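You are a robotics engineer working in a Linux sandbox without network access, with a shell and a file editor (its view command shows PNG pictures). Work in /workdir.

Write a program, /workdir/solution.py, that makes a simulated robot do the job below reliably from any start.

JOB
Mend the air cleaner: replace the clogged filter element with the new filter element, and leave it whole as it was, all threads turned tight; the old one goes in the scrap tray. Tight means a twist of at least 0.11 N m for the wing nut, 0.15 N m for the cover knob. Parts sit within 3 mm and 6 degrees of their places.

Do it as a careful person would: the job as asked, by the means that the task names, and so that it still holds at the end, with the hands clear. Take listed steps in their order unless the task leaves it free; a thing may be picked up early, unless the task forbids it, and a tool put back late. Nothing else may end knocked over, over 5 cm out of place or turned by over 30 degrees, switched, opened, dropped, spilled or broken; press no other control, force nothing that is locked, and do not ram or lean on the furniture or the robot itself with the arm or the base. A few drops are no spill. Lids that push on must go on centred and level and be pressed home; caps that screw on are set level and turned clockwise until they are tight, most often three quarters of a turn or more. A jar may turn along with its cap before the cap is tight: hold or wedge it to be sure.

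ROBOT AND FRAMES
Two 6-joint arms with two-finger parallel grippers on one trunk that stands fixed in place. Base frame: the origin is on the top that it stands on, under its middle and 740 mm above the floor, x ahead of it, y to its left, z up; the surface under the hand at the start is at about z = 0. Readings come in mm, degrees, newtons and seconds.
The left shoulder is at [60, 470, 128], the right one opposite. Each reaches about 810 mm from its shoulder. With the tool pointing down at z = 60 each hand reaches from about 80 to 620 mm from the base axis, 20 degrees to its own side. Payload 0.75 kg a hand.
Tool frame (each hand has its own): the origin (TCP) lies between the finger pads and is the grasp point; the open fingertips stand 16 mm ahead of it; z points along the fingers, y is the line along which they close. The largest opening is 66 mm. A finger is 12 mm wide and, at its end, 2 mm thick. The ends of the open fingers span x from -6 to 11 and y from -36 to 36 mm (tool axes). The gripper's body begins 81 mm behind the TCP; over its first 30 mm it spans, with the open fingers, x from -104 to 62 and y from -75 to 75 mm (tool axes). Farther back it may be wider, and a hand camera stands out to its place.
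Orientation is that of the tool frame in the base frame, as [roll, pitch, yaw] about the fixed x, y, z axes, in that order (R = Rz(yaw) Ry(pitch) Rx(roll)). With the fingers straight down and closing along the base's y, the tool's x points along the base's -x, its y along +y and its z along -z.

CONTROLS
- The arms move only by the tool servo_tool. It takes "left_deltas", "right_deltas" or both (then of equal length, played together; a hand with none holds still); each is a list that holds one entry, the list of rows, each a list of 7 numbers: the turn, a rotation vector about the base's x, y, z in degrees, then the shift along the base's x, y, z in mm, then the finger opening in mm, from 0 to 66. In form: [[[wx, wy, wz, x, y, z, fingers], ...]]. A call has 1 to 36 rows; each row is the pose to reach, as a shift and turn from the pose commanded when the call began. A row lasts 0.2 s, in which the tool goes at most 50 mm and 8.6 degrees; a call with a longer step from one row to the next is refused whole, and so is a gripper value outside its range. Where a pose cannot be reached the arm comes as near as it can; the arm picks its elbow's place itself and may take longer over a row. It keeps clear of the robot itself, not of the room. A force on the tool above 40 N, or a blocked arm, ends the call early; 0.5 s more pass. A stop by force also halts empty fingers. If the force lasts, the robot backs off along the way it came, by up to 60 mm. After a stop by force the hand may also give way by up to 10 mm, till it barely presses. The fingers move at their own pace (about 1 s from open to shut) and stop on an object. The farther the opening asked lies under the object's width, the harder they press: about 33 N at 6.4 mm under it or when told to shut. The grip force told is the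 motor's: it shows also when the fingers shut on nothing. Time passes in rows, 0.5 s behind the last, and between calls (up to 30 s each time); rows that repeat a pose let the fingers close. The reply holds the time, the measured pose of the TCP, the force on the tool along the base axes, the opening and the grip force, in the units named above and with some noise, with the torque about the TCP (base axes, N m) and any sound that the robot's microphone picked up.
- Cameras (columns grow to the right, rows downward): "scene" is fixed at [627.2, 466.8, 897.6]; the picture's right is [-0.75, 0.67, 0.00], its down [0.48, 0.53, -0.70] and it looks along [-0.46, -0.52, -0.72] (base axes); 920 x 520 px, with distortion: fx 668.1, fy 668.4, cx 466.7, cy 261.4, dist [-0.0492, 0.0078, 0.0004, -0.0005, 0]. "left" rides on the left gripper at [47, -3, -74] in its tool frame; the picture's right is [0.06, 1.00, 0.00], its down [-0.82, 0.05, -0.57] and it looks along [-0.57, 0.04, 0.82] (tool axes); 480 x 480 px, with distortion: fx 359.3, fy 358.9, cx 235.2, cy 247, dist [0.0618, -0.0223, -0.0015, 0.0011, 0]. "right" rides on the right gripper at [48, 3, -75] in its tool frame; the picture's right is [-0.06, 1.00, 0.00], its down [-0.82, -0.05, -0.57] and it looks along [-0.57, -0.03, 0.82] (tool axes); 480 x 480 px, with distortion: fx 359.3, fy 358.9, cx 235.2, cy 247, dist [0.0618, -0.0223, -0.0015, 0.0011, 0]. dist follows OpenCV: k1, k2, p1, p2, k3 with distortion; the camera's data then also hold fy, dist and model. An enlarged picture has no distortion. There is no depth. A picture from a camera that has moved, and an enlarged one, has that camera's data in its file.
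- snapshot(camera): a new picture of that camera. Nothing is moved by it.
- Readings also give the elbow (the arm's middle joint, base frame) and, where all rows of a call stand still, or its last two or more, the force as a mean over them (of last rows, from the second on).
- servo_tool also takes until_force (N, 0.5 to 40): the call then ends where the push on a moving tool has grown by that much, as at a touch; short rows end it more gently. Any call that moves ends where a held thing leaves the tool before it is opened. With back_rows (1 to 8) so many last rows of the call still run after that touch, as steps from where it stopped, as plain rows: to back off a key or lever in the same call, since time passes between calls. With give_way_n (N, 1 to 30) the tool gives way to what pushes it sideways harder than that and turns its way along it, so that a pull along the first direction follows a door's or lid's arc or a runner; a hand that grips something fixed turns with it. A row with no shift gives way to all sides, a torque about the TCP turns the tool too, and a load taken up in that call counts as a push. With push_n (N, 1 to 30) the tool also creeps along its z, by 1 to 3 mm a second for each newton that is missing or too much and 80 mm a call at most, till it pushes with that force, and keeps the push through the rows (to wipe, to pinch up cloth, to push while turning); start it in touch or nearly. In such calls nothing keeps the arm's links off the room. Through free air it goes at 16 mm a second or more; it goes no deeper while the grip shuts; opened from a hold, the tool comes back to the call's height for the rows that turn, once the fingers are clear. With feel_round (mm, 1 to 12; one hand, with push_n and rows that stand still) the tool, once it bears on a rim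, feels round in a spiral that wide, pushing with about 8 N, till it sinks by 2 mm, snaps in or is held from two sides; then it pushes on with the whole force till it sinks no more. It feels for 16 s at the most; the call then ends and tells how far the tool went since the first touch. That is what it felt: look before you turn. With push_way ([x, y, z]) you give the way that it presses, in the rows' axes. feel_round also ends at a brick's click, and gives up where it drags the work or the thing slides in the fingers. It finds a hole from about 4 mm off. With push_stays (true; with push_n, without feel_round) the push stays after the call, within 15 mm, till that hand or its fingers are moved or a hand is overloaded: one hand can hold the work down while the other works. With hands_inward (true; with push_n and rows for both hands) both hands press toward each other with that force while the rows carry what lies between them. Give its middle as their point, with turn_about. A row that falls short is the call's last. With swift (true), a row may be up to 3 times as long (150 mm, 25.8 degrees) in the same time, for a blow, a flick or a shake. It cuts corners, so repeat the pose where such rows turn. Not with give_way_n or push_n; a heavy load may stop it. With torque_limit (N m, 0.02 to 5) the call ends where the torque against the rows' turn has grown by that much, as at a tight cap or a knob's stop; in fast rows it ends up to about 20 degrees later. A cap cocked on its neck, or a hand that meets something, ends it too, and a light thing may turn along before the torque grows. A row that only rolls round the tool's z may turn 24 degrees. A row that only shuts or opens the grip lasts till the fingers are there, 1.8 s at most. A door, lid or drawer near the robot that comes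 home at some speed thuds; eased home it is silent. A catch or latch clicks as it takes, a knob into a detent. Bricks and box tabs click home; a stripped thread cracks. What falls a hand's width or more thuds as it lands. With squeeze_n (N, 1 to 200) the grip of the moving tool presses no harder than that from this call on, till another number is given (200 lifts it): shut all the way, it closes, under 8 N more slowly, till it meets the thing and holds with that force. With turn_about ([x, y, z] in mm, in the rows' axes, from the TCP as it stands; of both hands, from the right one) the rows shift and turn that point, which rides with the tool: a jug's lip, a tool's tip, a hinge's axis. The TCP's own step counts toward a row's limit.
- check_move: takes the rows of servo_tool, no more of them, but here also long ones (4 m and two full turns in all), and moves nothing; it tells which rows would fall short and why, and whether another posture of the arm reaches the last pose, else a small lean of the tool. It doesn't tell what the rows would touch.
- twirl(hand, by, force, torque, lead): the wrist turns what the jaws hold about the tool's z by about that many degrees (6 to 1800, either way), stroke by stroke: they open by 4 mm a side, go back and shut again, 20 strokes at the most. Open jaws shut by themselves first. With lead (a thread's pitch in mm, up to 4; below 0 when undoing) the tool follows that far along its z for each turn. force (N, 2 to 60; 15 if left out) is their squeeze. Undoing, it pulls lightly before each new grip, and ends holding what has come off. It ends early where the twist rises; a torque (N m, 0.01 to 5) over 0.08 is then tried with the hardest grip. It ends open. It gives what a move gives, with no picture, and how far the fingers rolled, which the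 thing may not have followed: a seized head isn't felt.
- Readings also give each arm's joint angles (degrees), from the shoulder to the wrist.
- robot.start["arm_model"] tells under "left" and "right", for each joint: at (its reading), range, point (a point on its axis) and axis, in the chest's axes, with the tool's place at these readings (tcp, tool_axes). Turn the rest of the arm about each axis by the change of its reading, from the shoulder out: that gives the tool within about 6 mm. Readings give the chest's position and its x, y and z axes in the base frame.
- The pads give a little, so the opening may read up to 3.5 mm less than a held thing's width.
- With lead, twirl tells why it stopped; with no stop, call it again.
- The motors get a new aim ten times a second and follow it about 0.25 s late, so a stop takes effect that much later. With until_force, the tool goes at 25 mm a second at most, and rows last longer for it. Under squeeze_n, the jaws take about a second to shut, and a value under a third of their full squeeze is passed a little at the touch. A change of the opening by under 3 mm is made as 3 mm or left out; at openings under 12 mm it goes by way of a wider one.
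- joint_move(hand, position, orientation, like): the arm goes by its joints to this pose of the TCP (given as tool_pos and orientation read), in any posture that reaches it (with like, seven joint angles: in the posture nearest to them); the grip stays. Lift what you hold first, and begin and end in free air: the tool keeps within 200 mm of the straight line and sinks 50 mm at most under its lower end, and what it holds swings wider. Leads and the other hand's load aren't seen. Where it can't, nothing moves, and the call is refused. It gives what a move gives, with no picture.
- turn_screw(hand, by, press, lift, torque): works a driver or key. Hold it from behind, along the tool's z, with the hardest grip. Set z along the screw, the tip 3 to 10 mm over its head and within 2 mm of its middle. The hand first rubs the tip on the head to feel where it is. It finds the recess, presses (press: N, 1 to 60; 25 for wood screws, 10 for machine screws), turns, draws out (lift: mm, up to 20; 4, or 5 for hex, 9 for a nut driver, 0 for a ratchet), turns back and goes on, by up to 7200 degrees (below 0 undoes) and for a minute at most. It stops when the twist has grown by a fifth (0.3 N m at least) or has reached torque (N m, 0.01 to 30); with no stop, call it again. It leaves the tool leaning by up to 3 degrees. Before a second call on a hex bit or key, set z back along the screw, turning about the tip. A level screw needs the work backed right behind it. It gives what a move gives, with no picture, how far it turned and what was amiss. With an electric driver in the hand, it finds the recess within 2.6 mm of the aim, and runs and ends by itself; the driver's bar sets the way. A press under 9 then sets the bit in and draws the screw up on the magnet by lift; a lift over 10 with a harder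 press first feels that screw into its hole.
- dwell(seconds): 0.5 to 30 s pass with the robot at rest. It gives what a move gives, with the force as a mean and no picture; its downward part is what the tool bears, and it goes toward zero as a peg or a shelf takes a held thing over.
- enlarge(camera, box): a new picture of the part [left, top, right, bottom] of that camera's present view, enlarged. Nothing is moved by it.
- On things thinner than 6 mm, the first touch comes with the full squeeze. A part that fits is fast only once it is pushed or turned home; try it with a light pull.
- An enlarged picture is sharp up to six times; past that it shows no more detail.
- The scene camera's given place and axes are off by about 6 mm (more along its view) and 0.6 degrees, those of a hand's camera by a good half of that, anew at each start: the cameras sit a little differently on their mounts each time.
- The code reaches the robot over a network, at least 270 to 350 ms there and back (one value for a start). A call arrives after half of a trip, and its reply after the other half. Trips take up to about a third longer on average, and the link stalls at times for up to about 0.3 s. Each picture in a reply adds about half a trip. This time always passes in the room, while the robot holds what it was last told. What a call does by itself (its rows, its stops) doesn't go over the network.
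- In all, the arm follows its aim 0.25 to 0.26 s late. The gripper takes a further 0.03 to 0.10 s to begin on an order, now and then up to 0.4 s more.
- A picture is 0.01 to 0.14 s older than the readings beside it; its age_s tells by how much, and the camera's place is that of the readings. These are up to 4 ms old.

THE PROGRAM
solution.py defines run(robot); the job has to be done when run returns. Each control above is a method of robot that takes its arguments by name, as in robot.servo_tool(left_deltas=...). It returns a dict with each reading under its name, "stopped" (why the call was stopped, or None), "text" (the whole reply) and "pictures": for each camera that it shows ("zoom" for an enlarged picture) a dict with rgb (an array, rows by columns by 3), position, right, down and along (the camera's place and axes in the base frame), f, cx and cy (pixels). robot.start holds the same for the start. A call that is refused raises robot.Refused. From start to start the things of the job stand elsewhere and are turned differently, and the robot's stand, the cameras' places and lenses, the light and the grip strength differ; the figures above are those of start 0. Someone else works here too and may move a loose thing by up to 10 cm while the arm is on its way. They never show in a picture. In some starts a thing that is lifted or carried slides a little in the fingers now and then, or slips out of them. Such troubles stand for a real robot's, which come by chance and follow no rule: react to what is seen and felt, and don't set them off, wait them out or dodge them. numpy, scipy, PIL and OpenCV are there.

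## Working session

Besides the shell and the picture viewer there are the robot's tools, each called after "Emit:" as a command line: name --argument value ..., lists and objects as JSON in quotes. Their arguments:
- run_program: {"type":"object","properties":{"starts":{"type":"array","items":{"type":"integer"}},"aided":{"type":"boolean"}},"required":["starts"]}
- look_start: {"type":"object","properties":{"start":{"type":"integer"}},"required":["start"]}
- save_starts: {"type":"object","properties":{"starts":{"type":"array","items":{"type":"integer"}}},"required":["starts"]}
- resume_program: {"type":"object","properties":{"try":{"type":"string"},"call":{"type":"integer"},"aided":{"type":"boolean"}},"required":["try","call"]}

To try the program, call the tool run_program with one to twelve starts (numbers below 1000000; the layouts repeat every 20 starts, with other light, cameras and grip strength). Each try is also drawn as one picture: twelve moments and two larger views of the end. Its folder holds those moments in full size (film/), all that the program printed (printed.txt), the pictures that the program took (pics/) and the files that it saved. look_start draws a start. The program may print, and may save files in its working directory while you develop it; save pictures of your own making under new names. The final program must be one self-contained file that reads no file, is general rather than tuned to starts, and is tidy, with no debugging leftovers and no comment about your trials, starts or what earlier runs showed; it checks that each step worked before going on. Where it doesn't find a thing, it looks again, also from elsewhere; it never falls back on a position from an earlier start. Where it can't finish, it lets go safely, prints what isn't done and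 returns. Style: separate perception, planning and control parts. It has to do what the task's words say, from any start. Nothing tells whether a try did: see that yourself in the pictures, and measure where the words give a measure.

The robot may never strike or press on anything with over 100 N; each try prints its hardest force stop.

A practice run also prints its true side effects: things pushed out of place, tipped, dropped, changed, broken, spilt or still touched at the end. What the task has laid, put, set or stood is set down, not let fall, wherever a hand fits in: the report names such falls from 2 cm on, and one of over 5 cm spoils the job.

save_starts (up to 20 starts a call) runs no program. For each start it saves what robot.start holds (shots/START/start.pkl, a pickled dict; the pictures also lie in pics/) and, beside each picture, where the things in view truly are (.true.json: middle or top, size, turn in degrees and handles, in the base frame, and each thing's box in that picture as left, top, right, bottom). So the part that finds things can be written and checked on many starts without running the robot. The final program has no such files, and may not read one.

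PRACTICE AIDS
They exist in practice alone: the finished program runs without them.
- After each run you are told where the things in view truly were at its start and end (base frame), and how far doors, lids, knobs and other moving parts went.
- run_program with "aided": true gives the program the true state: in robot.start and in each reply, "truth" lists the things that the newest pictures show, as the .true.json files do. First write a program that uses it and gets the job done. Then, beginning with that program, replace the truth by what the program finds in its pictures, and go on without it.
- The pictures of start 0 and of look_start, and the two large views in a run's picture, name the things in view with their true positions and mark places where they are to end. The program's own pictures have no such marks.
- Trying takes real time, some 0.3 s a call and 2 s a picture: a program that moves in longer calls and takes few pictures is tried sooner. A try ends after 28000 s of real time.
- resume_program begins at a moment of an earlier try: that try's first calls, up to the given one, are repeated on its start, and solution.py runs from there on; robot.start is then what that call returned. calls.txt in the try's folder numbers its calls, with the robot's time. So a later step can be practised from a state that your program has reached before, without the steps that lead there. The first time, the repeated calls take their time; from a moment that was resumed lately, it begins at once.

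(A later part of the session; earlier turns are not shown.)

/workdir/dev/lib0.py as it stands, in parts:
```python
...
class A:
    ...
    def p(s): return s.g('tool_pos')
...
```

Emit:
run_program --starts '[4]' --aided true

```text
start 4: the program ran to its end; ended at 90 s after 79 calls; force stops 0; side effects: none; picture: runs/004_start4/film.png
truly, at the start (base frame, mm): new filter element middle [121.0, 232.0, 23.0], turned 24.0 degrees; air cleaner cover middle [180.0, 20.0, 68.0], turned -90.0 degrees; cover knob middle [180.0, 20.0, 121.0], turned -90.0 degrees; scrap top [300.0, -250.0, 4.0], turned -90.0 degrees; scrap tray middle [300.0, -250.0, 15.0], turned -90.0 degrees; leaflet middle [571.0, -17.0, 133.0], turned -96.0 degrees
truly, at the end (base frame, mm): new filter element middle [121.0, 232.0, 23.0], turned 24.0 degrees; air cleaner cover middle [180.0, 20.0, 68.0], turned -90.0 degrees; cover knob middle [180.0, 20.0, 121.0], turned -90.0 degrees; scrap top [300.0, -250.0, 4.0], turned -90.0 degrees; scrap tray middle [300.0, -250.0, 15.0], turned -90.0 degrees; leaflet middle [571.0, -17.0, 133.0], turned -96.0 degrees
 [177.5  79.4 197.6] o [-179.4   -0.6   89.7] F [ 0.   2.3 -1. ] T [ 0.03 -0.03  0.  ] w 66.0 0.0  
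59 rel  [ 0. -1.  0.] [0. 0. 0.] t 69.7 p [177.4  79.3 197.7] o [-179.4   -0.6   89.7] F [ 0.4  2.5 -2.2] T [ 0.04  0.   -0.04] w 66.0 0.0  
60 rel  [ 0. -1.  0.] [0. 0. 0.] t 70.8 p [177.6  79.  198.6] o [-179.4   -0.4   89.7] F [-2.6  8.2 -4.8] T [-0.16 -0.11  0.  ] w 66.0 0.0  
61 rel  [ 0. -1.  0.] [0. 0. 0.] t 71.8 p [177.5  78.1 199.8] o [-179.5   -0.2   89.7] F [-2.3  9.7 -5.3] T [-0.23 -0.11 -0.01] w 66.0 0.0  
62 rel  [0. 0. 1.] [0. 0. 0.] t 72.8 p [177.4  77.7 200.4] o [-179.5   -0.1   89.7] F [-3.   9.8 -4.4] T [-0.25 -0.13 -0.02] w 66.0 0.1  
63 rel  [0. 0. 1.] [0. 0. 0.] t 73.9 p [176.9  77.5 202.7] o [-179.5   -0.1   89.7] F [-3.1  9.2 -4.7] T [-0.23 -0.1  -0.01] w 66.0 0.0  
64 rel  [0. 0. 1.] [0. 0. 0.] t 74.9 p [176.9  77.  203.3] o [-179.5   -0.1   89.7] F [-4.  10.4 -4.6] T [-0.25 -0.12  0.  ] w 66.0 0.1  
65 rel  [0. 0. 1.] [0. 0. 0.] t 76.0 p [176.7  77.7 203.6] o [-179.4   -0.3   89.7] F [-2.5  8.2 -4.8] T [-0.25 -0.12  0.  ] w 66.0 0.0  
66 rel  [ 0.  0. -1.] [0. 0. 0.] t 77.1 p [176.7  77.6 203.8] o [-179.4   -0.3   89.7] F [-2.4  7.7 -4. ] T [-0.12 -0.08  0.  ] w 66.0 0.0  
67 rel  [ 0.  0. -1.] [0. 0. 0.] t 78.1 p [176.7  77.4 203.9] o [-179.4   -0.2   89.7] F [-2.   6.  -2.7] T [ 0.1   0.02 -0.01] w 66.0 0.0  
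68 rel  [ 0.  0. -1.] [0. 0. 0.] t 79.2 p [176.8  77.2 204. ] o [-179.5   -0.2   89.7] F [-1.2  4.6  0. ] T [ 0.3   0.03 -0.03] w 66.0 0.0  
69 rel  [ 0.  0. -1.] [0. 0. 0.] t 80.2 p [177.1  76.4 203.9] o [-179.5    0.    89.7] F [-0.3  3.7  0.9] T [ 0.24  0.08 -0.02] w 66.0 0.0  
70 rel  [ 0.  0. -1.] [0. 0. 0.] t 81.2 p [177.2  75.7 203.7] o [-179.6    0.2   89.7] F [ 0.5 -0.9  2.8] T [ 0.31  0.03 -0.05] w 66.0 0.0  
71 rel  [ 0.  0. -1.] [0. 0. 0.] t 82.2 p [177.2  75.7 203.5] o [-179.6    0.2   89.7] F [0.6 1.  3.7] T [ 0.28  0.04 -0.03] w 66.0 0.1  
72 rel  [0. 0. 0.] [0. 0. 0.] t 83.7 p [177.   75.6 203.2] o [-179.5    0.2   89.7] F [0.4 1.5 2.6] T [0.31 0.01 0.  ] w 40.0 0.1  
73 snap 
74 rel  [0. 0. 0.] [0. 0. 0.] t 85.5 p [177.   75.3 200.8] o [-179.7    0.2   89.7] F [-1.3  5.1 -0.3] T [-0.24  0.01  0.01] w 20.0 0.0  
75 snap 
76 rel  [0. 0. 0.] [0. 0. 0.] t 87.2 p [176.7  75.5 200.7] o [-179.6    0.2   89.7] F [-0.4  2.   0. ] T [-0.1  -0.12  0.02] w 0.0 18.4  
77 snap 
78 rel  [0. 0. 0.] [0. 0. 0.] t 89.6 p [176.6  74.9 200.5] o [-179.6    0.3   89.7] F [ 2.  -2.7  4.2] T [ 0.25  0.14 -0.04] w 65.9 0.1  
79 snap
```

```bash
cd /workdir; cut -c1-170 runs/004_start4/printed.txt | head -62; ls runs/004_start4/pics; cat > dev/mont.py <<'EOF'
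import sys,cv2,numpy as np
def mont(fs,out='/tmp/a.png',cols=4,W=None):
    ims=[]
    for f in fs:
        im=cv2.imread(f) if isinstance(f,str) else f
        if W: im=cv2.resize(im,(W,int(im.shape[0]*W/im.shape[1])),interpolation=cv2.INTER_AREA)
        else: im=im.copy()
        if isinstance(f,str): cv2.putText(im,f.split('/')[-1][:-4],(4,14),0,0.5,(255,0,255),1)
        ims.append(im)
    h=max(i.shape[0] for i in ims); w=max(i.shape[1] for i in ims)
    cols=min(cols,len(ims)); rows=-(-len(ims)//cols)
    M=np.zeros((rows*h,cols*w,3),np.uint8)
    for k,im in enumerate(ims):
        M[k//cols*h:k//cols*h+im.shape[0],k%cols*w:k%cols*w+im.shape[1]]=im
    cv2.imwrite(out,M)
if __name__=='__main__':
    mont(sys.argv[3:],cols=int(sys.argv[1]),W=int(sys.argv[2]) or None)
EOF
python3 dev/mont.py 4 400 $(ls runs/004_start4/pics/*left.png | tail -14 | head -12)
```

```text
1 rel  [  26.  -239.6   -1. ] [ 0.88 -0.35 19.7 ] t 2.5 p [ 301.5 -330.   283.1] o [ 179.5   -0.3 -160. ] F [6.8 4.9 4.9] T [-0.05 -0.07 -0.01] w 66.0 0.0  
2 zoom 
3 rel  [-90.5   9.8 -63.1] [ -0.94   0.16 -89.7 ] t 6.3 p [180.8 109.9 237.6] o [-178.6   -1.    90.3] F [  4.4 -11.8   5.4] T [0.29 0.02 0.03] w 66.0 0.1  
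4 rel  [-0.8  0.1  2.4] [-1.   -1.4  -0.31] t 7.3 p [179.7 109.8 240.1] o [-179.7    0.    89.9] F [  4.  -10.9   4.4] T [ 0.22  0.16 -0.03] w 66.0 0.1  
5 snap 
taken
6 rel  [  0.3 -29.8 -40.1] [-0.  -0.3  0.1] t 9.1 p [179.   85.2 208.6] o [179.4   1.1  89.9] F [ 1.5 -1.3  5.1] T [ 0.23  0.17 -0.03] w 66.0 0.0  
7 rel  [ 1.  -5.2 -8.6] [1.1  0.6  0.09] t 10.1 p [179.7  82.2 195.3] o [180.   -0.5  90. ] F [-2.8  9.8 -4.2] T [-0.03 -0.11  0.  ] w 66.0 0.1  
8 rel  [ 0.3 -2.2  4.7] [-0.5  0.   0. ] t 11.1 p [179.9  78.6 199.6] o [-179.9   -0.1   90.1] F [-3.9  9.3 -4.7] T [-0.23 -0.18  0.  ] w 66.0 0.1  
9 snap 
10 rel  [  0.1 -58.6 -29.6] [-0.1 -0.1 -0.1] t 13.1 p [180.7  21.4 169.4] o [-179.8   -0.4   90. ] F [-3.3 10.4 -4. ] T [-0.03 -0.09 -0.03] w 66.0 0.0  
11 rel  [-0.7 -1.4  0.6] [-0.4 -0.2 -0. ] t 14.4 p [179.7  19.5 169.4] o [-180.    -0.1   89.9] F [-3.  10.6 -2.2] T [0.23 0.14 0.01] w 66.0 0.1  
12 rel  [0.3 0.5 0.6] [-0.1  0.   0.1] t 15.4 p [178.8  18.8 169.6] o [179.8   0.   89.8] F [-1.7  9.2 -2.5] T [ 0.21  0.17 -0.02] w 66.0 0.0  
13 snap 
14 rel  [-33.8   61.82  30.4 ] [-0.05  0.2  30.2 ] t 17.6 p [146.5  74.  197.9] o [179.2   0.4 119.7] F [  2.9 -11.1   1.8] T [-0.3   0.03 -0.03] w 66.0 0.2  
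15 rel  [-1.5   6.62  2.1 ] [-0.05  0.89  0.3 ] t 18.6 p [144.   79.7 200.5] o [179.9  -0.1 120.1] F [  2.7 -12.4   1.2] T [-0.23 -0.16  0.02] w 66.0 0.1  
16 rel  [ 1.    0.92 -0.5 ] [-0.14  0.04 -0.1 ] t 19.7 p [145.2  82.  199.1] o [179.8  -0.5 120.1] F [  2.6 -12.1   2.7] T [ 0.13 -0.06  0.03] w 66.0 0.0  
17 snap 
18 rel  [69.8  -1.38  0.9 ] [ -0.52   0.21 -60.1 ] t 22.8 p [214.6  85.3 204.2] o [-178.5    1.1   60.5] F [-4.2  9.8 -4.6] T [-0.2  -0.23  0.02] w 66.0 0.1  
19 rel  [ 0.4  -4.68 -4.2 ] [ 0.21 -1.85 -0.49] t 23.9 p [214.1  81.  201.7] o [-179.6    0.    59.7] F [-1.7  7.1 -0.4] T [0.24 0.17 0.  ] w 66.0 0.0  
20 rel  [ 0.9  -0.38 -1.7 ] [-0.2  -0.35  0.3 ] t 24.9 p [216.   77.9 201.1] o [179.5   0.4  59.8] F [ 1.2 -3.9  4.3] T [ 0.22  0.19 -0.01] w 66.0 0.0  
21 snap 
22 rel  [ 24.62 -22.9   -1.1 ] [  0.64   0.07 -29.8 ] t 27.1 p [240.   57.3 195.6] o [-179.5   -0.1   30.2] F [-4.7 10.3 -4.4] T [-0.05 -0.07  0.  ] w 66.0 0.0  
23 rel  [ 0.62 -2.3   4.4 ] [-0.48 -0.16 -0.2 ] t 28.2 p [241.2  54.4 199.2] o [180.    0.   30.1] F [-4.  11.6 -5.2] T [-0.25 -0.03 -0.04] w 66.0 0.1  
24 rel  [-0.58  0.6   0.8 ] [ 0.   0.  -0.1] t 29.2 p [241.1  54.7 199.7] o [-179.9    0.    30.1] F [-4.1  8.1 -4. ] T [-0.25 -0.11  0.  ] w 66.0 0.0  
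25 snap 
26 rel  [-121.72    0.3     0.3 ] [  0.    -0.12 119.9 ] t 33.6 p [120.8  52.4 196.4] o [177.6  -0.6 149.8] F [  1.3 -13.5   3.7] T [ 0.26 -0.05 -0.01] w 66.0 0.1  
27 rel  [-1.42  2.6   3.6 ] [-2.38  0.68  0.21] t 34.6 p [118.3  54.4 201. ] o [179.6   0.  149.8] F [  1.4 -13.1   3.8] T [ 0.24 -0.02  0.  ] w 66.0 0.0  
28 rel  [ 1.08  0.6  -1.  ] [-0.35  0.2   0.2 ] t 35.6 p [119.3  55.2 199.5] o [179.9   0.1 150.1] F [  1.5 -13.8   3.1] T [ 0.25 -0.02 -0.01] w 66.0 0.1  
29 snap 
30 rel  [ -9.3 -35.2   0.5] [-0.07  0.12 29.9 ] t 38.0 p [111.   24.4 204.9] o [-179.2    0.7 -180. ] F [-0.9 12.4 -5.6] T [-0.21  0.04 -0.06] w 66.0 0.0  
31 rel  [-1.  -4.4 -4.9] [0.8 0.7 0. ] t 39.2 p [110.6  19.5 200. ] o [-179.9    0.5 -179.7] F [-1.1 12.9 -5.5] T [-0.26 -0.1  -0.01] w 66.0 0.1  
32 rel  [-0.6  0.5  0. ] [ 0.1  0.5 -0.3] t 40.2 p [107.3  19.6 200.1] o [179.9  -0.5 179.8] F [-1.1 12.7 -5.2] T [-0.25 -0.16  0.05] w 66.0 0.1  
33 snap 
34 rel  [ 72.7 120.4 -40.1] [ -0.47  -0.31 -89.8 ] t 44.0 p [180.8 136.6 160.1] o [-178.6   -1.1   90. ] F [ 3.4 -8.4  0.5] T [-0.09 -0.02  0.01] w 66.0 0.1  
35 rel  [-0.8  3.4 -0.1] [-1.1  -1.4  -0.01] t 45.0 p [181.6 141.7 159.7] o [-179.7   -0.1   90. ] F [ 3.7 -9.7  2.8] T [ 0.19  0.17 -0.01] w 66.0 0.1  
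36 rel  [-1.6 -1.7  0.3] [-0.1 -0.3 -0. ] t 46.0 p [179.3 141.5 159.6] o [-179.8   -0.1   89.9] F [ 2.5 -4.6  0.5] T [0.2  0.12 0.01] w 66.0 0.0  
37 snap 
38 rel  [  0.7 -61.5  40.4] [-0.1 -0.2  0.1] t 48.0 p [180.2  81.2 200.3] o [179.4   0.4  90.2] F [-2.8  9.8 -4.5] T [-0.22  0.03 -0.02] w 66.0 0.1  
39 rel  [-0.2 -1.2 -0.3] [ 0.4  0.6 -0.2] t 49.0 p [180.5  80.1 200. ] o [179.5   0.1  90.2] F [-2.9 10.8 -5.2] T [-0.27 -0.16 -0.03] w 66.0 0.0  
40 rel  [-0.5 -0.1  0. ] [ 0.1  0.5 -0.2] t 50.1 p [177.9  78.8 200.2] o [-179.6   -0.1   89.6] F [-3.8 10.6 -5.4] T [-0.2  -0.17  0.04] w 66.0 0.0  
41 snap 
42 rel  [1. 0. 0.] [0. 0. 0.] t 51.6 p [179.6  79.3 200.8] o [-179.6   -0.1   89.7] F [-2.9 10.6 -5.4] T [-0.24 -0.15  0.02] w 66.0 0.0  
43 rel  [1. 0. 0.] [0. 0. 0.] t 52.8 p [179.7  79.2 200.9] o [-179.6   -0.1   89.7] F [-2.4  9.6 -4.1] T [-0.2  -0.17  0.02] w 66.0 0.1  
44 rel  [1. 0. 0.] [0. 0. 0.] t 53.8 p [180.6  79.2 200.8] o [-179.5   -0.1   89.6] F [-3.2 10.4 -5.6] T [-0.22 -0.17  0.02] w 66.0 0.1  
45 rel  [1. 0. 0.] [0. 0. 0.] t 54.9 p [181.5  79.2 200.4] o [-179.5   -0.2   89.6] F [-3.5  8.2 -2.8] T [-0.08 -0.11  0.01] w 66.0 0.1  
46 rel  [-1.  0.  0.] [0. 0. 0.] t 56.0 p [181.5  79.1 200.5] o [-179.5   -0.1   89.6] F [-3.   9.2 -3.2] T [-0.12 -0.11  0.  ] w 66.0 0.1  
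47 rel  [-1.  0.  0.] [0. 0. 0.] t 57.1 p [181.5  78.9 200.6] o [-179.5   -0.1   89.6] F [-1.6  6.2 -1.4] T [-0.08 -0.09 -0.03] w 66.0 0.0  
48 rel  [-1.  0.  0.] [0. 0. 0.] t 58.2 p [180.5  78.3 200.7] o [-179.5   -0.1   89.6] F [-0.5  3.4 -0.9] T [ 0.02 -0.09 -0.02] w 66.0 0.1  
49 rel  [-1.  0.  0.] [0. 0. 0.] t 59.2 p [179.9  77.9 200.8] o [-179.5   -0.1   89.7] F [-0.5  2.4  0.4] T [-0.03 -0.07  0.  ] w 66.0 0.0  
50 rel  [-1.  0.  0.] [0. 0. 0.] t 60.4 p [179.   77.7 200.7] o [-179.5   -0.1   89.7] F [0.1 3.9 0.6] T [ 0.04 -0.06 -0.01] w 66.0 0.1  
51 rel  [-1.  0.  0.] [0. 0. 0.] t 61.4 p [178.   77.5 200.5] o [-179.5   -0.1   89.7] F [ 1.6 -3.8  2.2] T [ 0.12  0.   -0.03] w 66.0 0.0  
52 rel  [0. 1. 0.] [0. 0. 0.] t 62.4 p [178.   77.6 200.4] o [-179.5   -0.1   89.7] F [ 2.5 -6.6  4.2] T [ 0.18  0.02 -0.01] w 66.0 0.0  
53 rel  [0. 1. 0.] [0. 0. 0.] t 63.4 p [177.7  78.2 199.7] o [-179.5   -0.3   89.7] F [ 1.6 -7.8  4.6] T [ 0.26  0.01 -0.02] w 66.0 0.1  
54 rel  [0. 1. 0.] [0. 0. 0.] t 64.5 p [177.6  79.1 197.6] o [-179.4   -0.6   89.7] F [  3.2 -10.5   4.9] T [0.28 0.01 0.  ] w 66.0 0.1  
55 rel  [0. 1. 0.] [0. 0. 0.] t 65.5 p [177.5  79.4 197.4] o [-179.4   -0.6   89.7] F [  3.7 -10.4   3.8] T [0.23 0.02 0.03] w 66.0 0.1  
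56 rel  [ 0. -1.  0.] [0. 0. 0.] t 66.5 p [177.5  79.5 197.4] o [-179.4   -0.6   89.7] F [ 2.  -2.6 -1.2] T [-0.02 -0.08 -0.03] w 66.0 0.1  
57 rel  [ 0. -1.  0.] [0. 0. 0.] t 67.6 p [177.4  79.5 197.5] o [-179.4   -0.6   89.7] F [-0.6 -0.7 -1.4] T [0.1  0.01 0.  ] w 66.0 0.0  
58 rel  [ 0. -1.  0.] [0. 0. 0.] t 68.7 p [177.5  79.4 197.6] o [-179.4   -0.6   89.7] F [ 0.   2.3 -1. ] T [ 0.03 -0.03  0.  ] w 66.0 0.0  
59 rel  [ 0. -1.  0.] [0. 0. 0.] t 69.7 p [177.4  79.3 197.7] o [-179.4   -0.6   89.7] F [ 0.4  2.5 -2.2] T [ 0.04  0.   -0.04] w 66.0 0.0  
60 rel  [ 0. -1.  0.] [0. 0. 0.] t 70.8 p [177.6  79.  198.6] o [-179.4   -0.4   89.7] F [-2.6  8.2 -4.8] T [-0.16 -0.11  0.  ] w 66.0 0.0  
61 rel  [ 0. -1.  0.] [0. 0. 0.] t 71.8 p [177.5  78.1 199.8] o [-179.5   -0.2   89.7] F [-2.3  9.7 -5.3] T [-0.23 -0.11 -0.01] w 66.0 0.0  
000_left.json
000_left.png
000_right.json
000_right.png
000_scene.json
000_scene.png
002_zoom.json
002_zoom.png
006_left.json
006_left.png
010_left.json
010_left.png
015_left.json
015_left.png
020_left.json
020_left.png
025_left.json
025_left.png
030_left.json
030_left.png
035_left.json
035_left.png
040_left.json
040_left.png
045_left.json
045_left.png
050_left.json
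050_left.png
088_left.json
088_left.png
090_left.json
090_left.png
093_left.json
093_left.png
095_left.json
095_left.png
```

View /tmp/a.png

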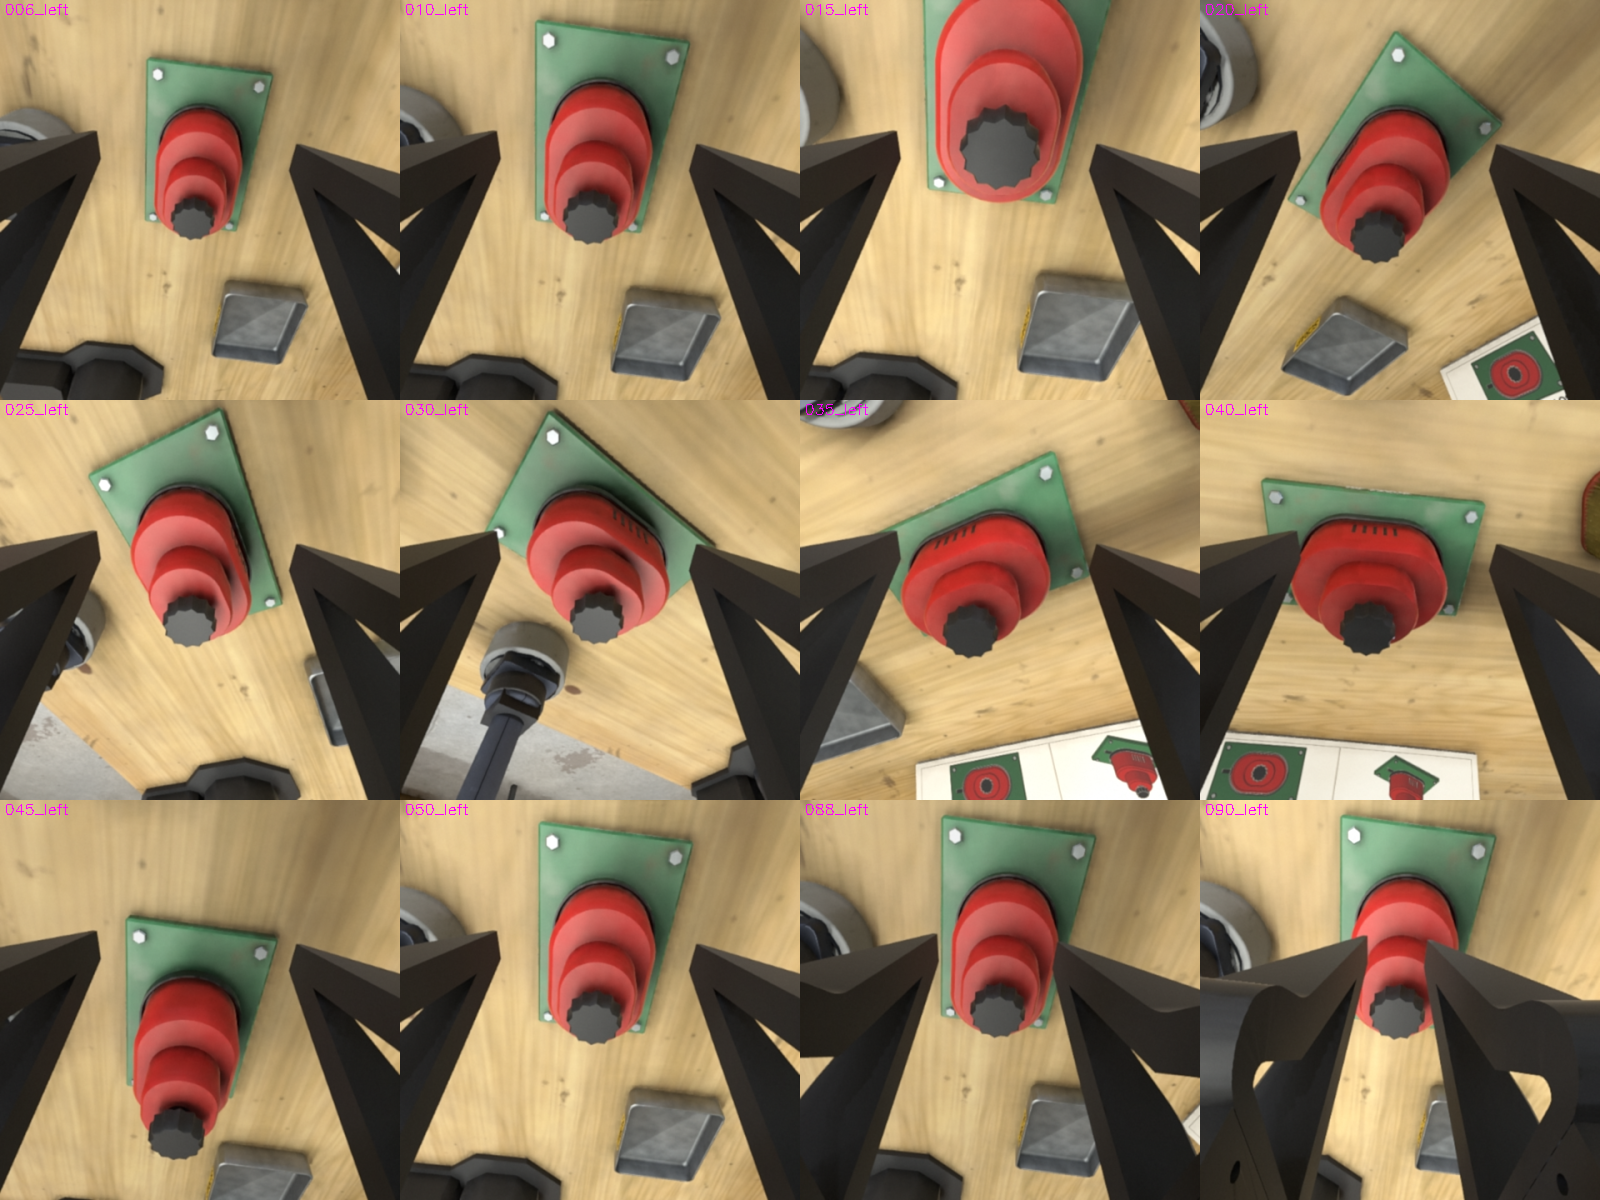

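View /workdir/runs/004_start4/pics/002_zoom.png

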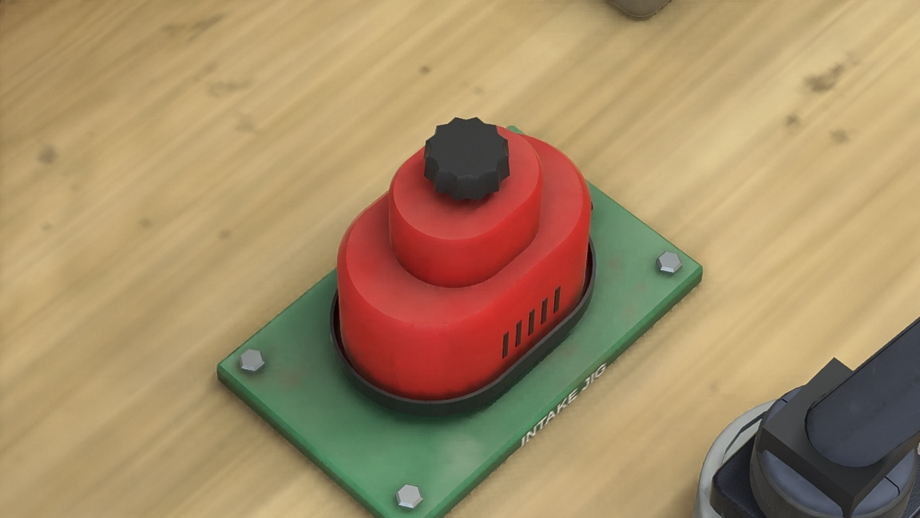

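```bash
cd /workdir; cat runs/004_start4/pics/002_zoom.json; echo; cat runs/004_start4/pics/010_left.json; echo; ls -la runs/004_start4/; python3 -c "
import pickle
L=pickle.load(open('runs/004_start4/log.pkl','rb'))
print(L[4][1].keys(), L[4][1]['truth']); print(L[3][1].keys())"; head -20 runs/004_start4/calls.txt; python3 dev/mont.py 2 900 runs/004_start4/pics/015_left.png runs/004_start4/pics/093_left.png
```

```text
{"position": [-205.1, 425.1, 844.1], "right": [-0.7116, -0.7026, 0.0], "down": [-0.558, 0.5652, -0.6076], "along": [0.4269, -0.4324, -0.7943], "f": 2253.0, "cx": 436.7, "cy": 184.3, "age_s": 0.085}
{"position": [177.3, 127.0, 274.8], "right": [0.9982, 0.0615, -0.0014], "down": [0.0513, -0.8187, 0.5719], "along": [0.034, -0.5709, -0.8203], "f": 359.3, "cx": 235.2, "cy": 247.0, "fy": 358.9, "dist": [0.0618, -0.0223, -0.0015, 0.0011, 0], "model": "radial", "age_s": 0.046}
total 12388
drwxr-xr-x 4 agent agent     4096 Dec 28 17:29 .
drwxr-xr-x 5 agent agent     4096 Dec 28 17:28 ..
-rw-r--r-- 1 agent agent     1613 Jan  1  1970 calls.txt
drwxr-xr-x 2 agent agent     4096 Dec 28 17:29 film
-rw-r--r-- 1 agent agent  1344927 Jan  1  1970 film.png
-rw-r--r-- 1 agent agent 11297553 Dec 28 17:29 log.pkl
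drwxr-xr-x 2 agent agent     4096 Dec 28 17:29 pics
-rw-r--r-- 1 agent agent     9461 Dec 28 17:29 printed.txt
-rw-r--r-- 1 agent agent     3268 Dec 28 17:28 solution.py
dict_keys(['stopped', 'text', 'taken', 'truth', 'pictures']) [{'name': 'new filter element', 'centre': [121.0, 232.0, 23.0], 'size': [83.0, 45.0, 46.0], 'yaw': 24.0, 'tilt': 0, 'foot_top_z': [0.0, 46.0]}, {'name': 'air cleaner cover', 'centre': [180.0, 20.0, 68.0], 'size': [118.0, 76.0, 84.0], 'yaw': -90.0, 'tilt': 0, 'foot_top_z': [26.0, 110.0]}, {'name': 'cover knob', 'centre': [180.0, 20.0, 121.0], 'size': [36.0, 36.0, 22.0], 'yaw': -90.0, 'tilt': 0, 'foot_top_z': [110.0, 132.0]}, {'name': 'scrap', 'top': [300.0, -250.0, 4.0], 'size': [154.0, 114.0], 'yaw': -90.0}, {'name': 'scrap tray', 'centre': [300.0, -250.0, 15.0], 'size': [160.0, 120.0, 30.0], 'yaw': -90.0, 'tilt': 0, 'foot_top_z': [0.0, 30.0]}, {'name': 'leaflet', 'centre': [571.0, -17.0, 133.0], 'size': [420.0, 193.0, 265.0], 'yaw': -96.0, 'tilt': 0, 'foot_top_z': [0.0, 265.0]}]
dict_keys(['stopped', 'text', 'time', 'left_tool_pos', 'left_orientation', 'left_contact_force', 'left_torque', 'left_width', 'left_grip_force', 'left_joint angles', 'left_elbow', 'right_tool_pos', 'right_orientation', 'right_contact_force', 'right_torque', 'right_width', 'right_grip_force', 'right_joint angles', 'right_elbow', "left joints allow a turn about the tool's z of", 'chest position', 'chest axes', 'truth', 'pictures'])
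1 2.5 s servo_tool
2 2.9 s enlarge
3 6.3 s servo_tool
4 7.3 s servo_tool
5 7.7 s snapshot
6 9.1 s servo_tool
7 10.1 s servo_tool
8 11.1 s servo_tool
9 11.5 s snapshot
10 13.1 s servo_tool
11 14.4 s servo_tool
12 15.4 s servo_tool
13 15.8 s snapshot
14 17.6 s servo_tool
15 18.6 s servo_tool
16 19.7 s servo_tool
17 20.1 s snapshot
18 22.8 s servo_tool
19 23.9 s servo_tool
20 24.9 s servo_tool
```

View /tmp/a.png

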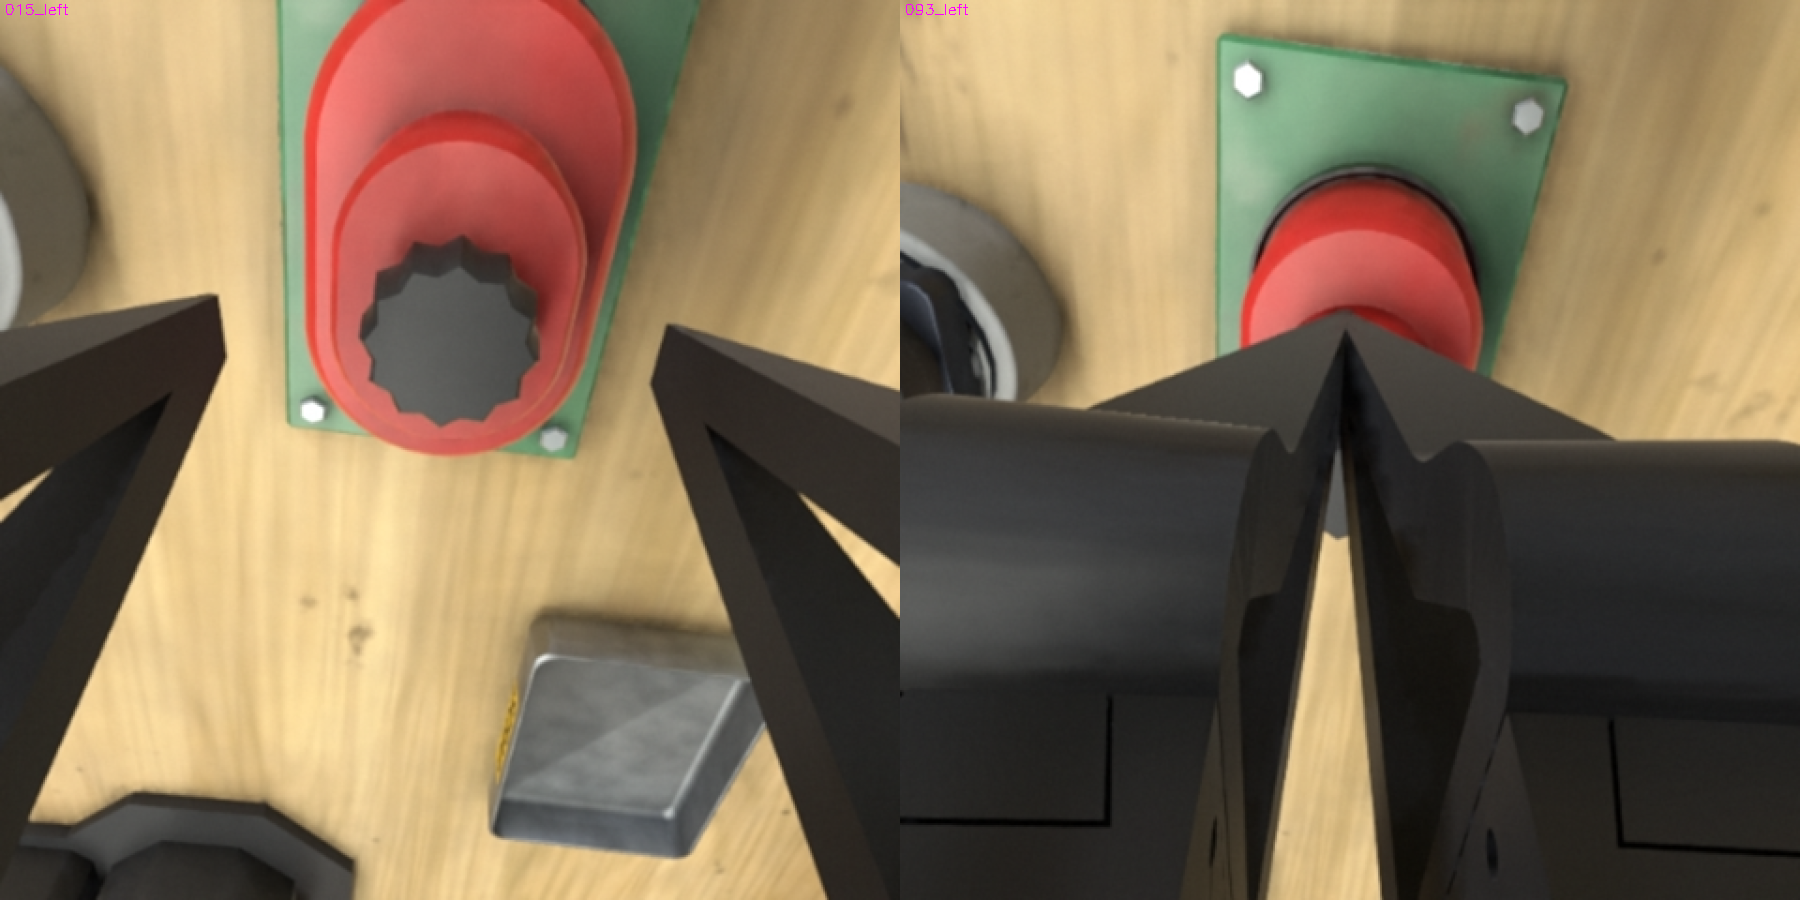

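```bash
cd /workdir; cat > dev/geo.py <<'EOF'
import numpy as np, cv2, json, pickle
from scipy.spatial.transform import Rotation as Rot
from scipy.optimize import least_squares
np.set_printoptions(precision=2, suppress=True, linewidth=200)
def load(f):
    d=json.load(open(f[:-4]+'.json')); d={k:(np.array(v) if isinstance(v,list) else v) for k,v in d.items()}
    d['rgb']=cv2.imread(f)[:,:,::-1].copy(); return d
def KD(c):
    return np.array([[c['f'],0,c['cx']],[0,c.get('fy',c['f']),c['cy']],[0,0,1.]]), np.array(c.get('dist',[0]*5),float)
def RC(c):
    return Rot.from_matrix(np.array([c['right'],c['down'],c['along']]).T).as_matrix()
def proj(c,X,R=None,p=None):
    R=RC(c) if R is None else R; p=c['position'] if p is None else p
    K,D=KD(c); Y=(np.atleast_2d(X)-p)@R
    return cv2.projectPoints(Y.astype(float),np.zeros(3),np.zeros(3),K,D)[0][:,0]
def back(c,uv,z,R=None,p=None):
    R=RC(c) if R is None else R; p=c['position'] if p is None else p
    K,D=KD(c); n=cv2.undistortPoints(np.array(uv,float).reshape(-1,1,2),K,D)[:,0]
    d=np.c_[n,np.ones(len(n))]@R.T
    return p+d*((z-p[2])/d[:,2])[:,None]
EOF
python3 - <<'EOF'
import sys; sys.path.insert(0,'dev')
from geo import *
c=load('runs/004_start4/pics/002_zoom.png')
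print(back(c,[(467,152)],132))
b=back(c,[(252,358),(409,494),(669,261)],14); print(b, np.linalg.norm(b[0]-b[1]),np.linalg.norm(b[1]-b[2]), (b[0]+b[2])/2)
b=back(c,[(217,366),(703,270),(512,124)],10); print(b, np.linalg.norm(b[0]-b[2]),np.linalg.norm(b[1]-b[2]),(b[0]+b[1])/2)
b=back(c,[(218,381),(703,284)],0); print(b)
EOF
```

```text
[[180.45  17.24 132.  ]]
[[231.32  98.23  14.  ]
 [134.34  97.85  14.  ]
 [135.64 -69.51  14.  ]] 96.9868519191954 167.36449971448187 [183.48  14.36  14.  ]
[[241.28 110.28  10.  ]
 [123.03 -78.93  10.  ]
 [243.09 -79.85  10.  ]] 190.1343858171021 120.05828065168717 [182.16  15.67  10.  ]
[[240.46 111.46   0.  ]
 [121.88 -79.02  -0.  ]]
```

```bash
cd /workdir; cat > dev/plate0.py <<'EOF'
from geo import *
from scipy.ndimage import map_coordinates
def sample(img,uv):
    return np.stack([map_coordinates(img[...,k],[uv[...,1],uv[...,0]],order=1,mode='nearest') for k in range(img.shape[2])],-1)
def plate_pts(campos,C,hx=60,hy=95,H=10):
    P=[];T=[]
    for n,t,h,l in [((1,0),(0,1),hx,hy),((-1,0),(0,1),hx,hy),((0,1),(1,0),hy,hx),((0,-1),(1,0),hy,hx)]:
        n=np.array([*n,0.]);t=np.array([*t,0.])
        facing=(campos-C)@n>h
        for s in np.arange(-l+4,l-3,3.):
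            P.append(C+n*h+t*s+[0,0,0 if facing else H-0.5]); T.append(n)
    return np.array(P),np.array(T)
def fit(c,C,verbose=False):
    img=c['rgb'].astype(float); R=RC(c); p=c['position'].copy()
    g=(img[...,1]-img[...,0])/(img[...,1]+img[...,0]+10)
    H,W=g.shape
    for rng in (40,25,12,6,4,4):
        P,N=plate_pts(p,C)
        uv=proj(c,P,R,p); T=np.cross(N,[0,0,1.]); t=proj(c,P+T,R,p)-uv; n=np.c_[-t[:,1],t[:,0]]; n/=np.linalg.norm(n,axis=1)[:,None]
        n*=np.sign(((proj(c,P+N,R,p)-uv)*n).sum(1))[:,None]
        s=np.arange(-rng-4,rng+4.01,0.5); q=uv[:,None]+s[None,:,None]*n[:,None]
        col=sample(img,q); d=col[...,1]-col[...,0]; gg=d/(col[...,1]+col[...,0]+10)
        wood=(gg<-0.02)&(gg>-0.22)&(col.sum(-1)>200)
        ok=(gg[:,:-16]>0.06)&wood[:,16:]&(q[:,8:-8].min(-1)>3)&(q[:,8:-8,0]<W-4)&(q[:,8:-8,1]<H-4)
        gr=(d[:,7:-9]-d[:,9:-7])*ok
        k=gr.argmax(1); I=np.arange(len(k)); good=(gr[I,k]>4)&(k>0)&(k<gr.shape[1]-1)
        I=I[good];k=k[good]; a,b,cc=gr[I,k-1],gr[I,k],gr[I,k+1]
        off=s[k+8]+0.5*np.clip(0.5*(a-cc)/(a-2*b+cc-1e-9),-.5,.5)
        tgt=uv[I]+off[:,None]*n[I]
        def res(x):
            R2=Rot.from_rotvec(x[:3],degrees=True).as_matrix()@R
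            return np.r_[((proj(c,P[I],R2,p+x[3:])-tgt)*n[I]).sum(1),x*0.02]
        r=least_squares(res,np.zeros(6),loss='soft_l1',f_scale=max(0.3,rng/12))
        R=Rot.from_rotvec(r.x[:3],degrees=True).as_matrix()@R; p=p+r.x[3:]
    return R,p,len(I),np.median(abs(r.fun[:-6])),tgt
if __name__=='__main__':
    L=pickle.load(open('runs/004_start4/log.pkl','rb')); C=np.array([180,20,0.])
    for tag,r in L:
        if tag.startswith('snap'):
            c=r['pictures']['left']; R,p,n,e,_=fit(c,C)
            dR=R@RC(c).T; tcp=np.array(last['left_tool_pos']); t2=p+dR@(tcp-c['position'])
            print(np.array(last['left_joint angles'])[[0,1,3,4,5,6]],'rot',Rot.from_matrix(dR).as_rotvec(degrees=True),'dtcp',t2-tcp,n,round(e,2),np.array(last['left_contact_force']))
        elif 'time' in r: last=r
EOF
PYTHONPATH=dev python3 dev/plate0.py
```

```text
Traceback (most recent call last):
  File "/workdir/dev/plate0.py", line 1, in <module>
    from geo import *
  File "/workdir/dev/geo.py", line 1, in <module>
    import numpy as np, cv2, json, pickle
ModuleNotFoundError: No module named 'cv2'
```

```bash
cd /workdir; echo $PYTHONPATH; python3 dev/plate0.py
```

```text
[ 71.5   4.1  82.7   0.2  93.4 -18.7] rot [1.27 3.13 2.81] dtcp [0.23 6.55 1.83] 166 0.19 [  4.  -10.9   4.4]
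[ 73.    9.9  82.7   0.   87.5 -17. ] rot [1.46 3.05 3.13] dtcp [0.63 5.76 1.73] 165 0.11 [-3.9  9.3 -4.7]
[ 75.3  21.9  71.   -0.2  87.2 -14.9] rot [1.22 2.46 3.15] dtcp [-0.33  7.36  1.26] 113 0.13 [-1.7  9.2 -2.5]
[77.6  7.8 85.8  0.  87.  17.7] rot [1.89 3.24 3.12] dtcp [1.65 5.24 2.62] 128 0.11 [  2.6 -12.1   2.7]
[ 68.3  11.9  79.7   0.   87.8 -51.9] rot [1.23 1.98 3.08] dtcp [-3.72  5.17  2.31] 130 0.1 [ 1.2 -3.9  4.3]
[ 66.4  18.9  69.8  -0.1  91.4 -83.5] rot [1.21 1.91 3.08] dtcp [-3.23  4.84  3.11] 115 0.22 [-4.1  8.1 -4. ]
[81.9 11.7 80.3 -0.1 88.1 51.9] rot [4.54 5.41 3.48] dtcp [ 8.96 -4.31  8.22] 108 0.16 [  1.5 -13.8   3.1]
[83.8 18.9 69.8  0.5 91.5 83.5] rot [1.77 2.58 2.94] dtcp [0.15 6.95 0.86] 121 0.27 [-1.1 12.7 -5.2]
[ 70.   -0.2 103.5   0.1  76.9 -20.2] rot [1.57 0.46 3.45] dtcp [-7.5   5.85  2.21] 160 0.14 [ 2.5 -4.6  0.5]
[ 73.    9.8  82.8   0.3  87.7 -17.4] rot [1.3  2.84 3.07] dtcp [-0.13  6.27  1.79] 165 0.13 [-3.8 10.6 -5.4]
[ 73.2  10.2  81.8   0.5  88.1 -17.2] rot [1.38 2.68 3.06] dtcp [-0.6   6.07  1.8 ] 149 0.11 [0.4 1.5 2.6]
[ 73.3  10.2  82.1   0.4  87.6 -17. ] rot [2.17 3.73 3.05] dtcp [3.38 3.46 1.82] 101 0.04 [-1.3  5.1 -0.3]
[ 73.3  10.2  82.1   0.4  87.7 -17. ] rot [2.04 2.32 3.09] dtcp [-1.8   3.72  1.7 ] 111 0.09 [-0.4  2.   0. ]
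[ 73.3  10.2  82.2   0.5  87.5 -17. ] rot [1.37 3.   3.06] dtcp [0.51 6.33 1.84] 166 0.11 [ 2.  -2.7  4.2]
```

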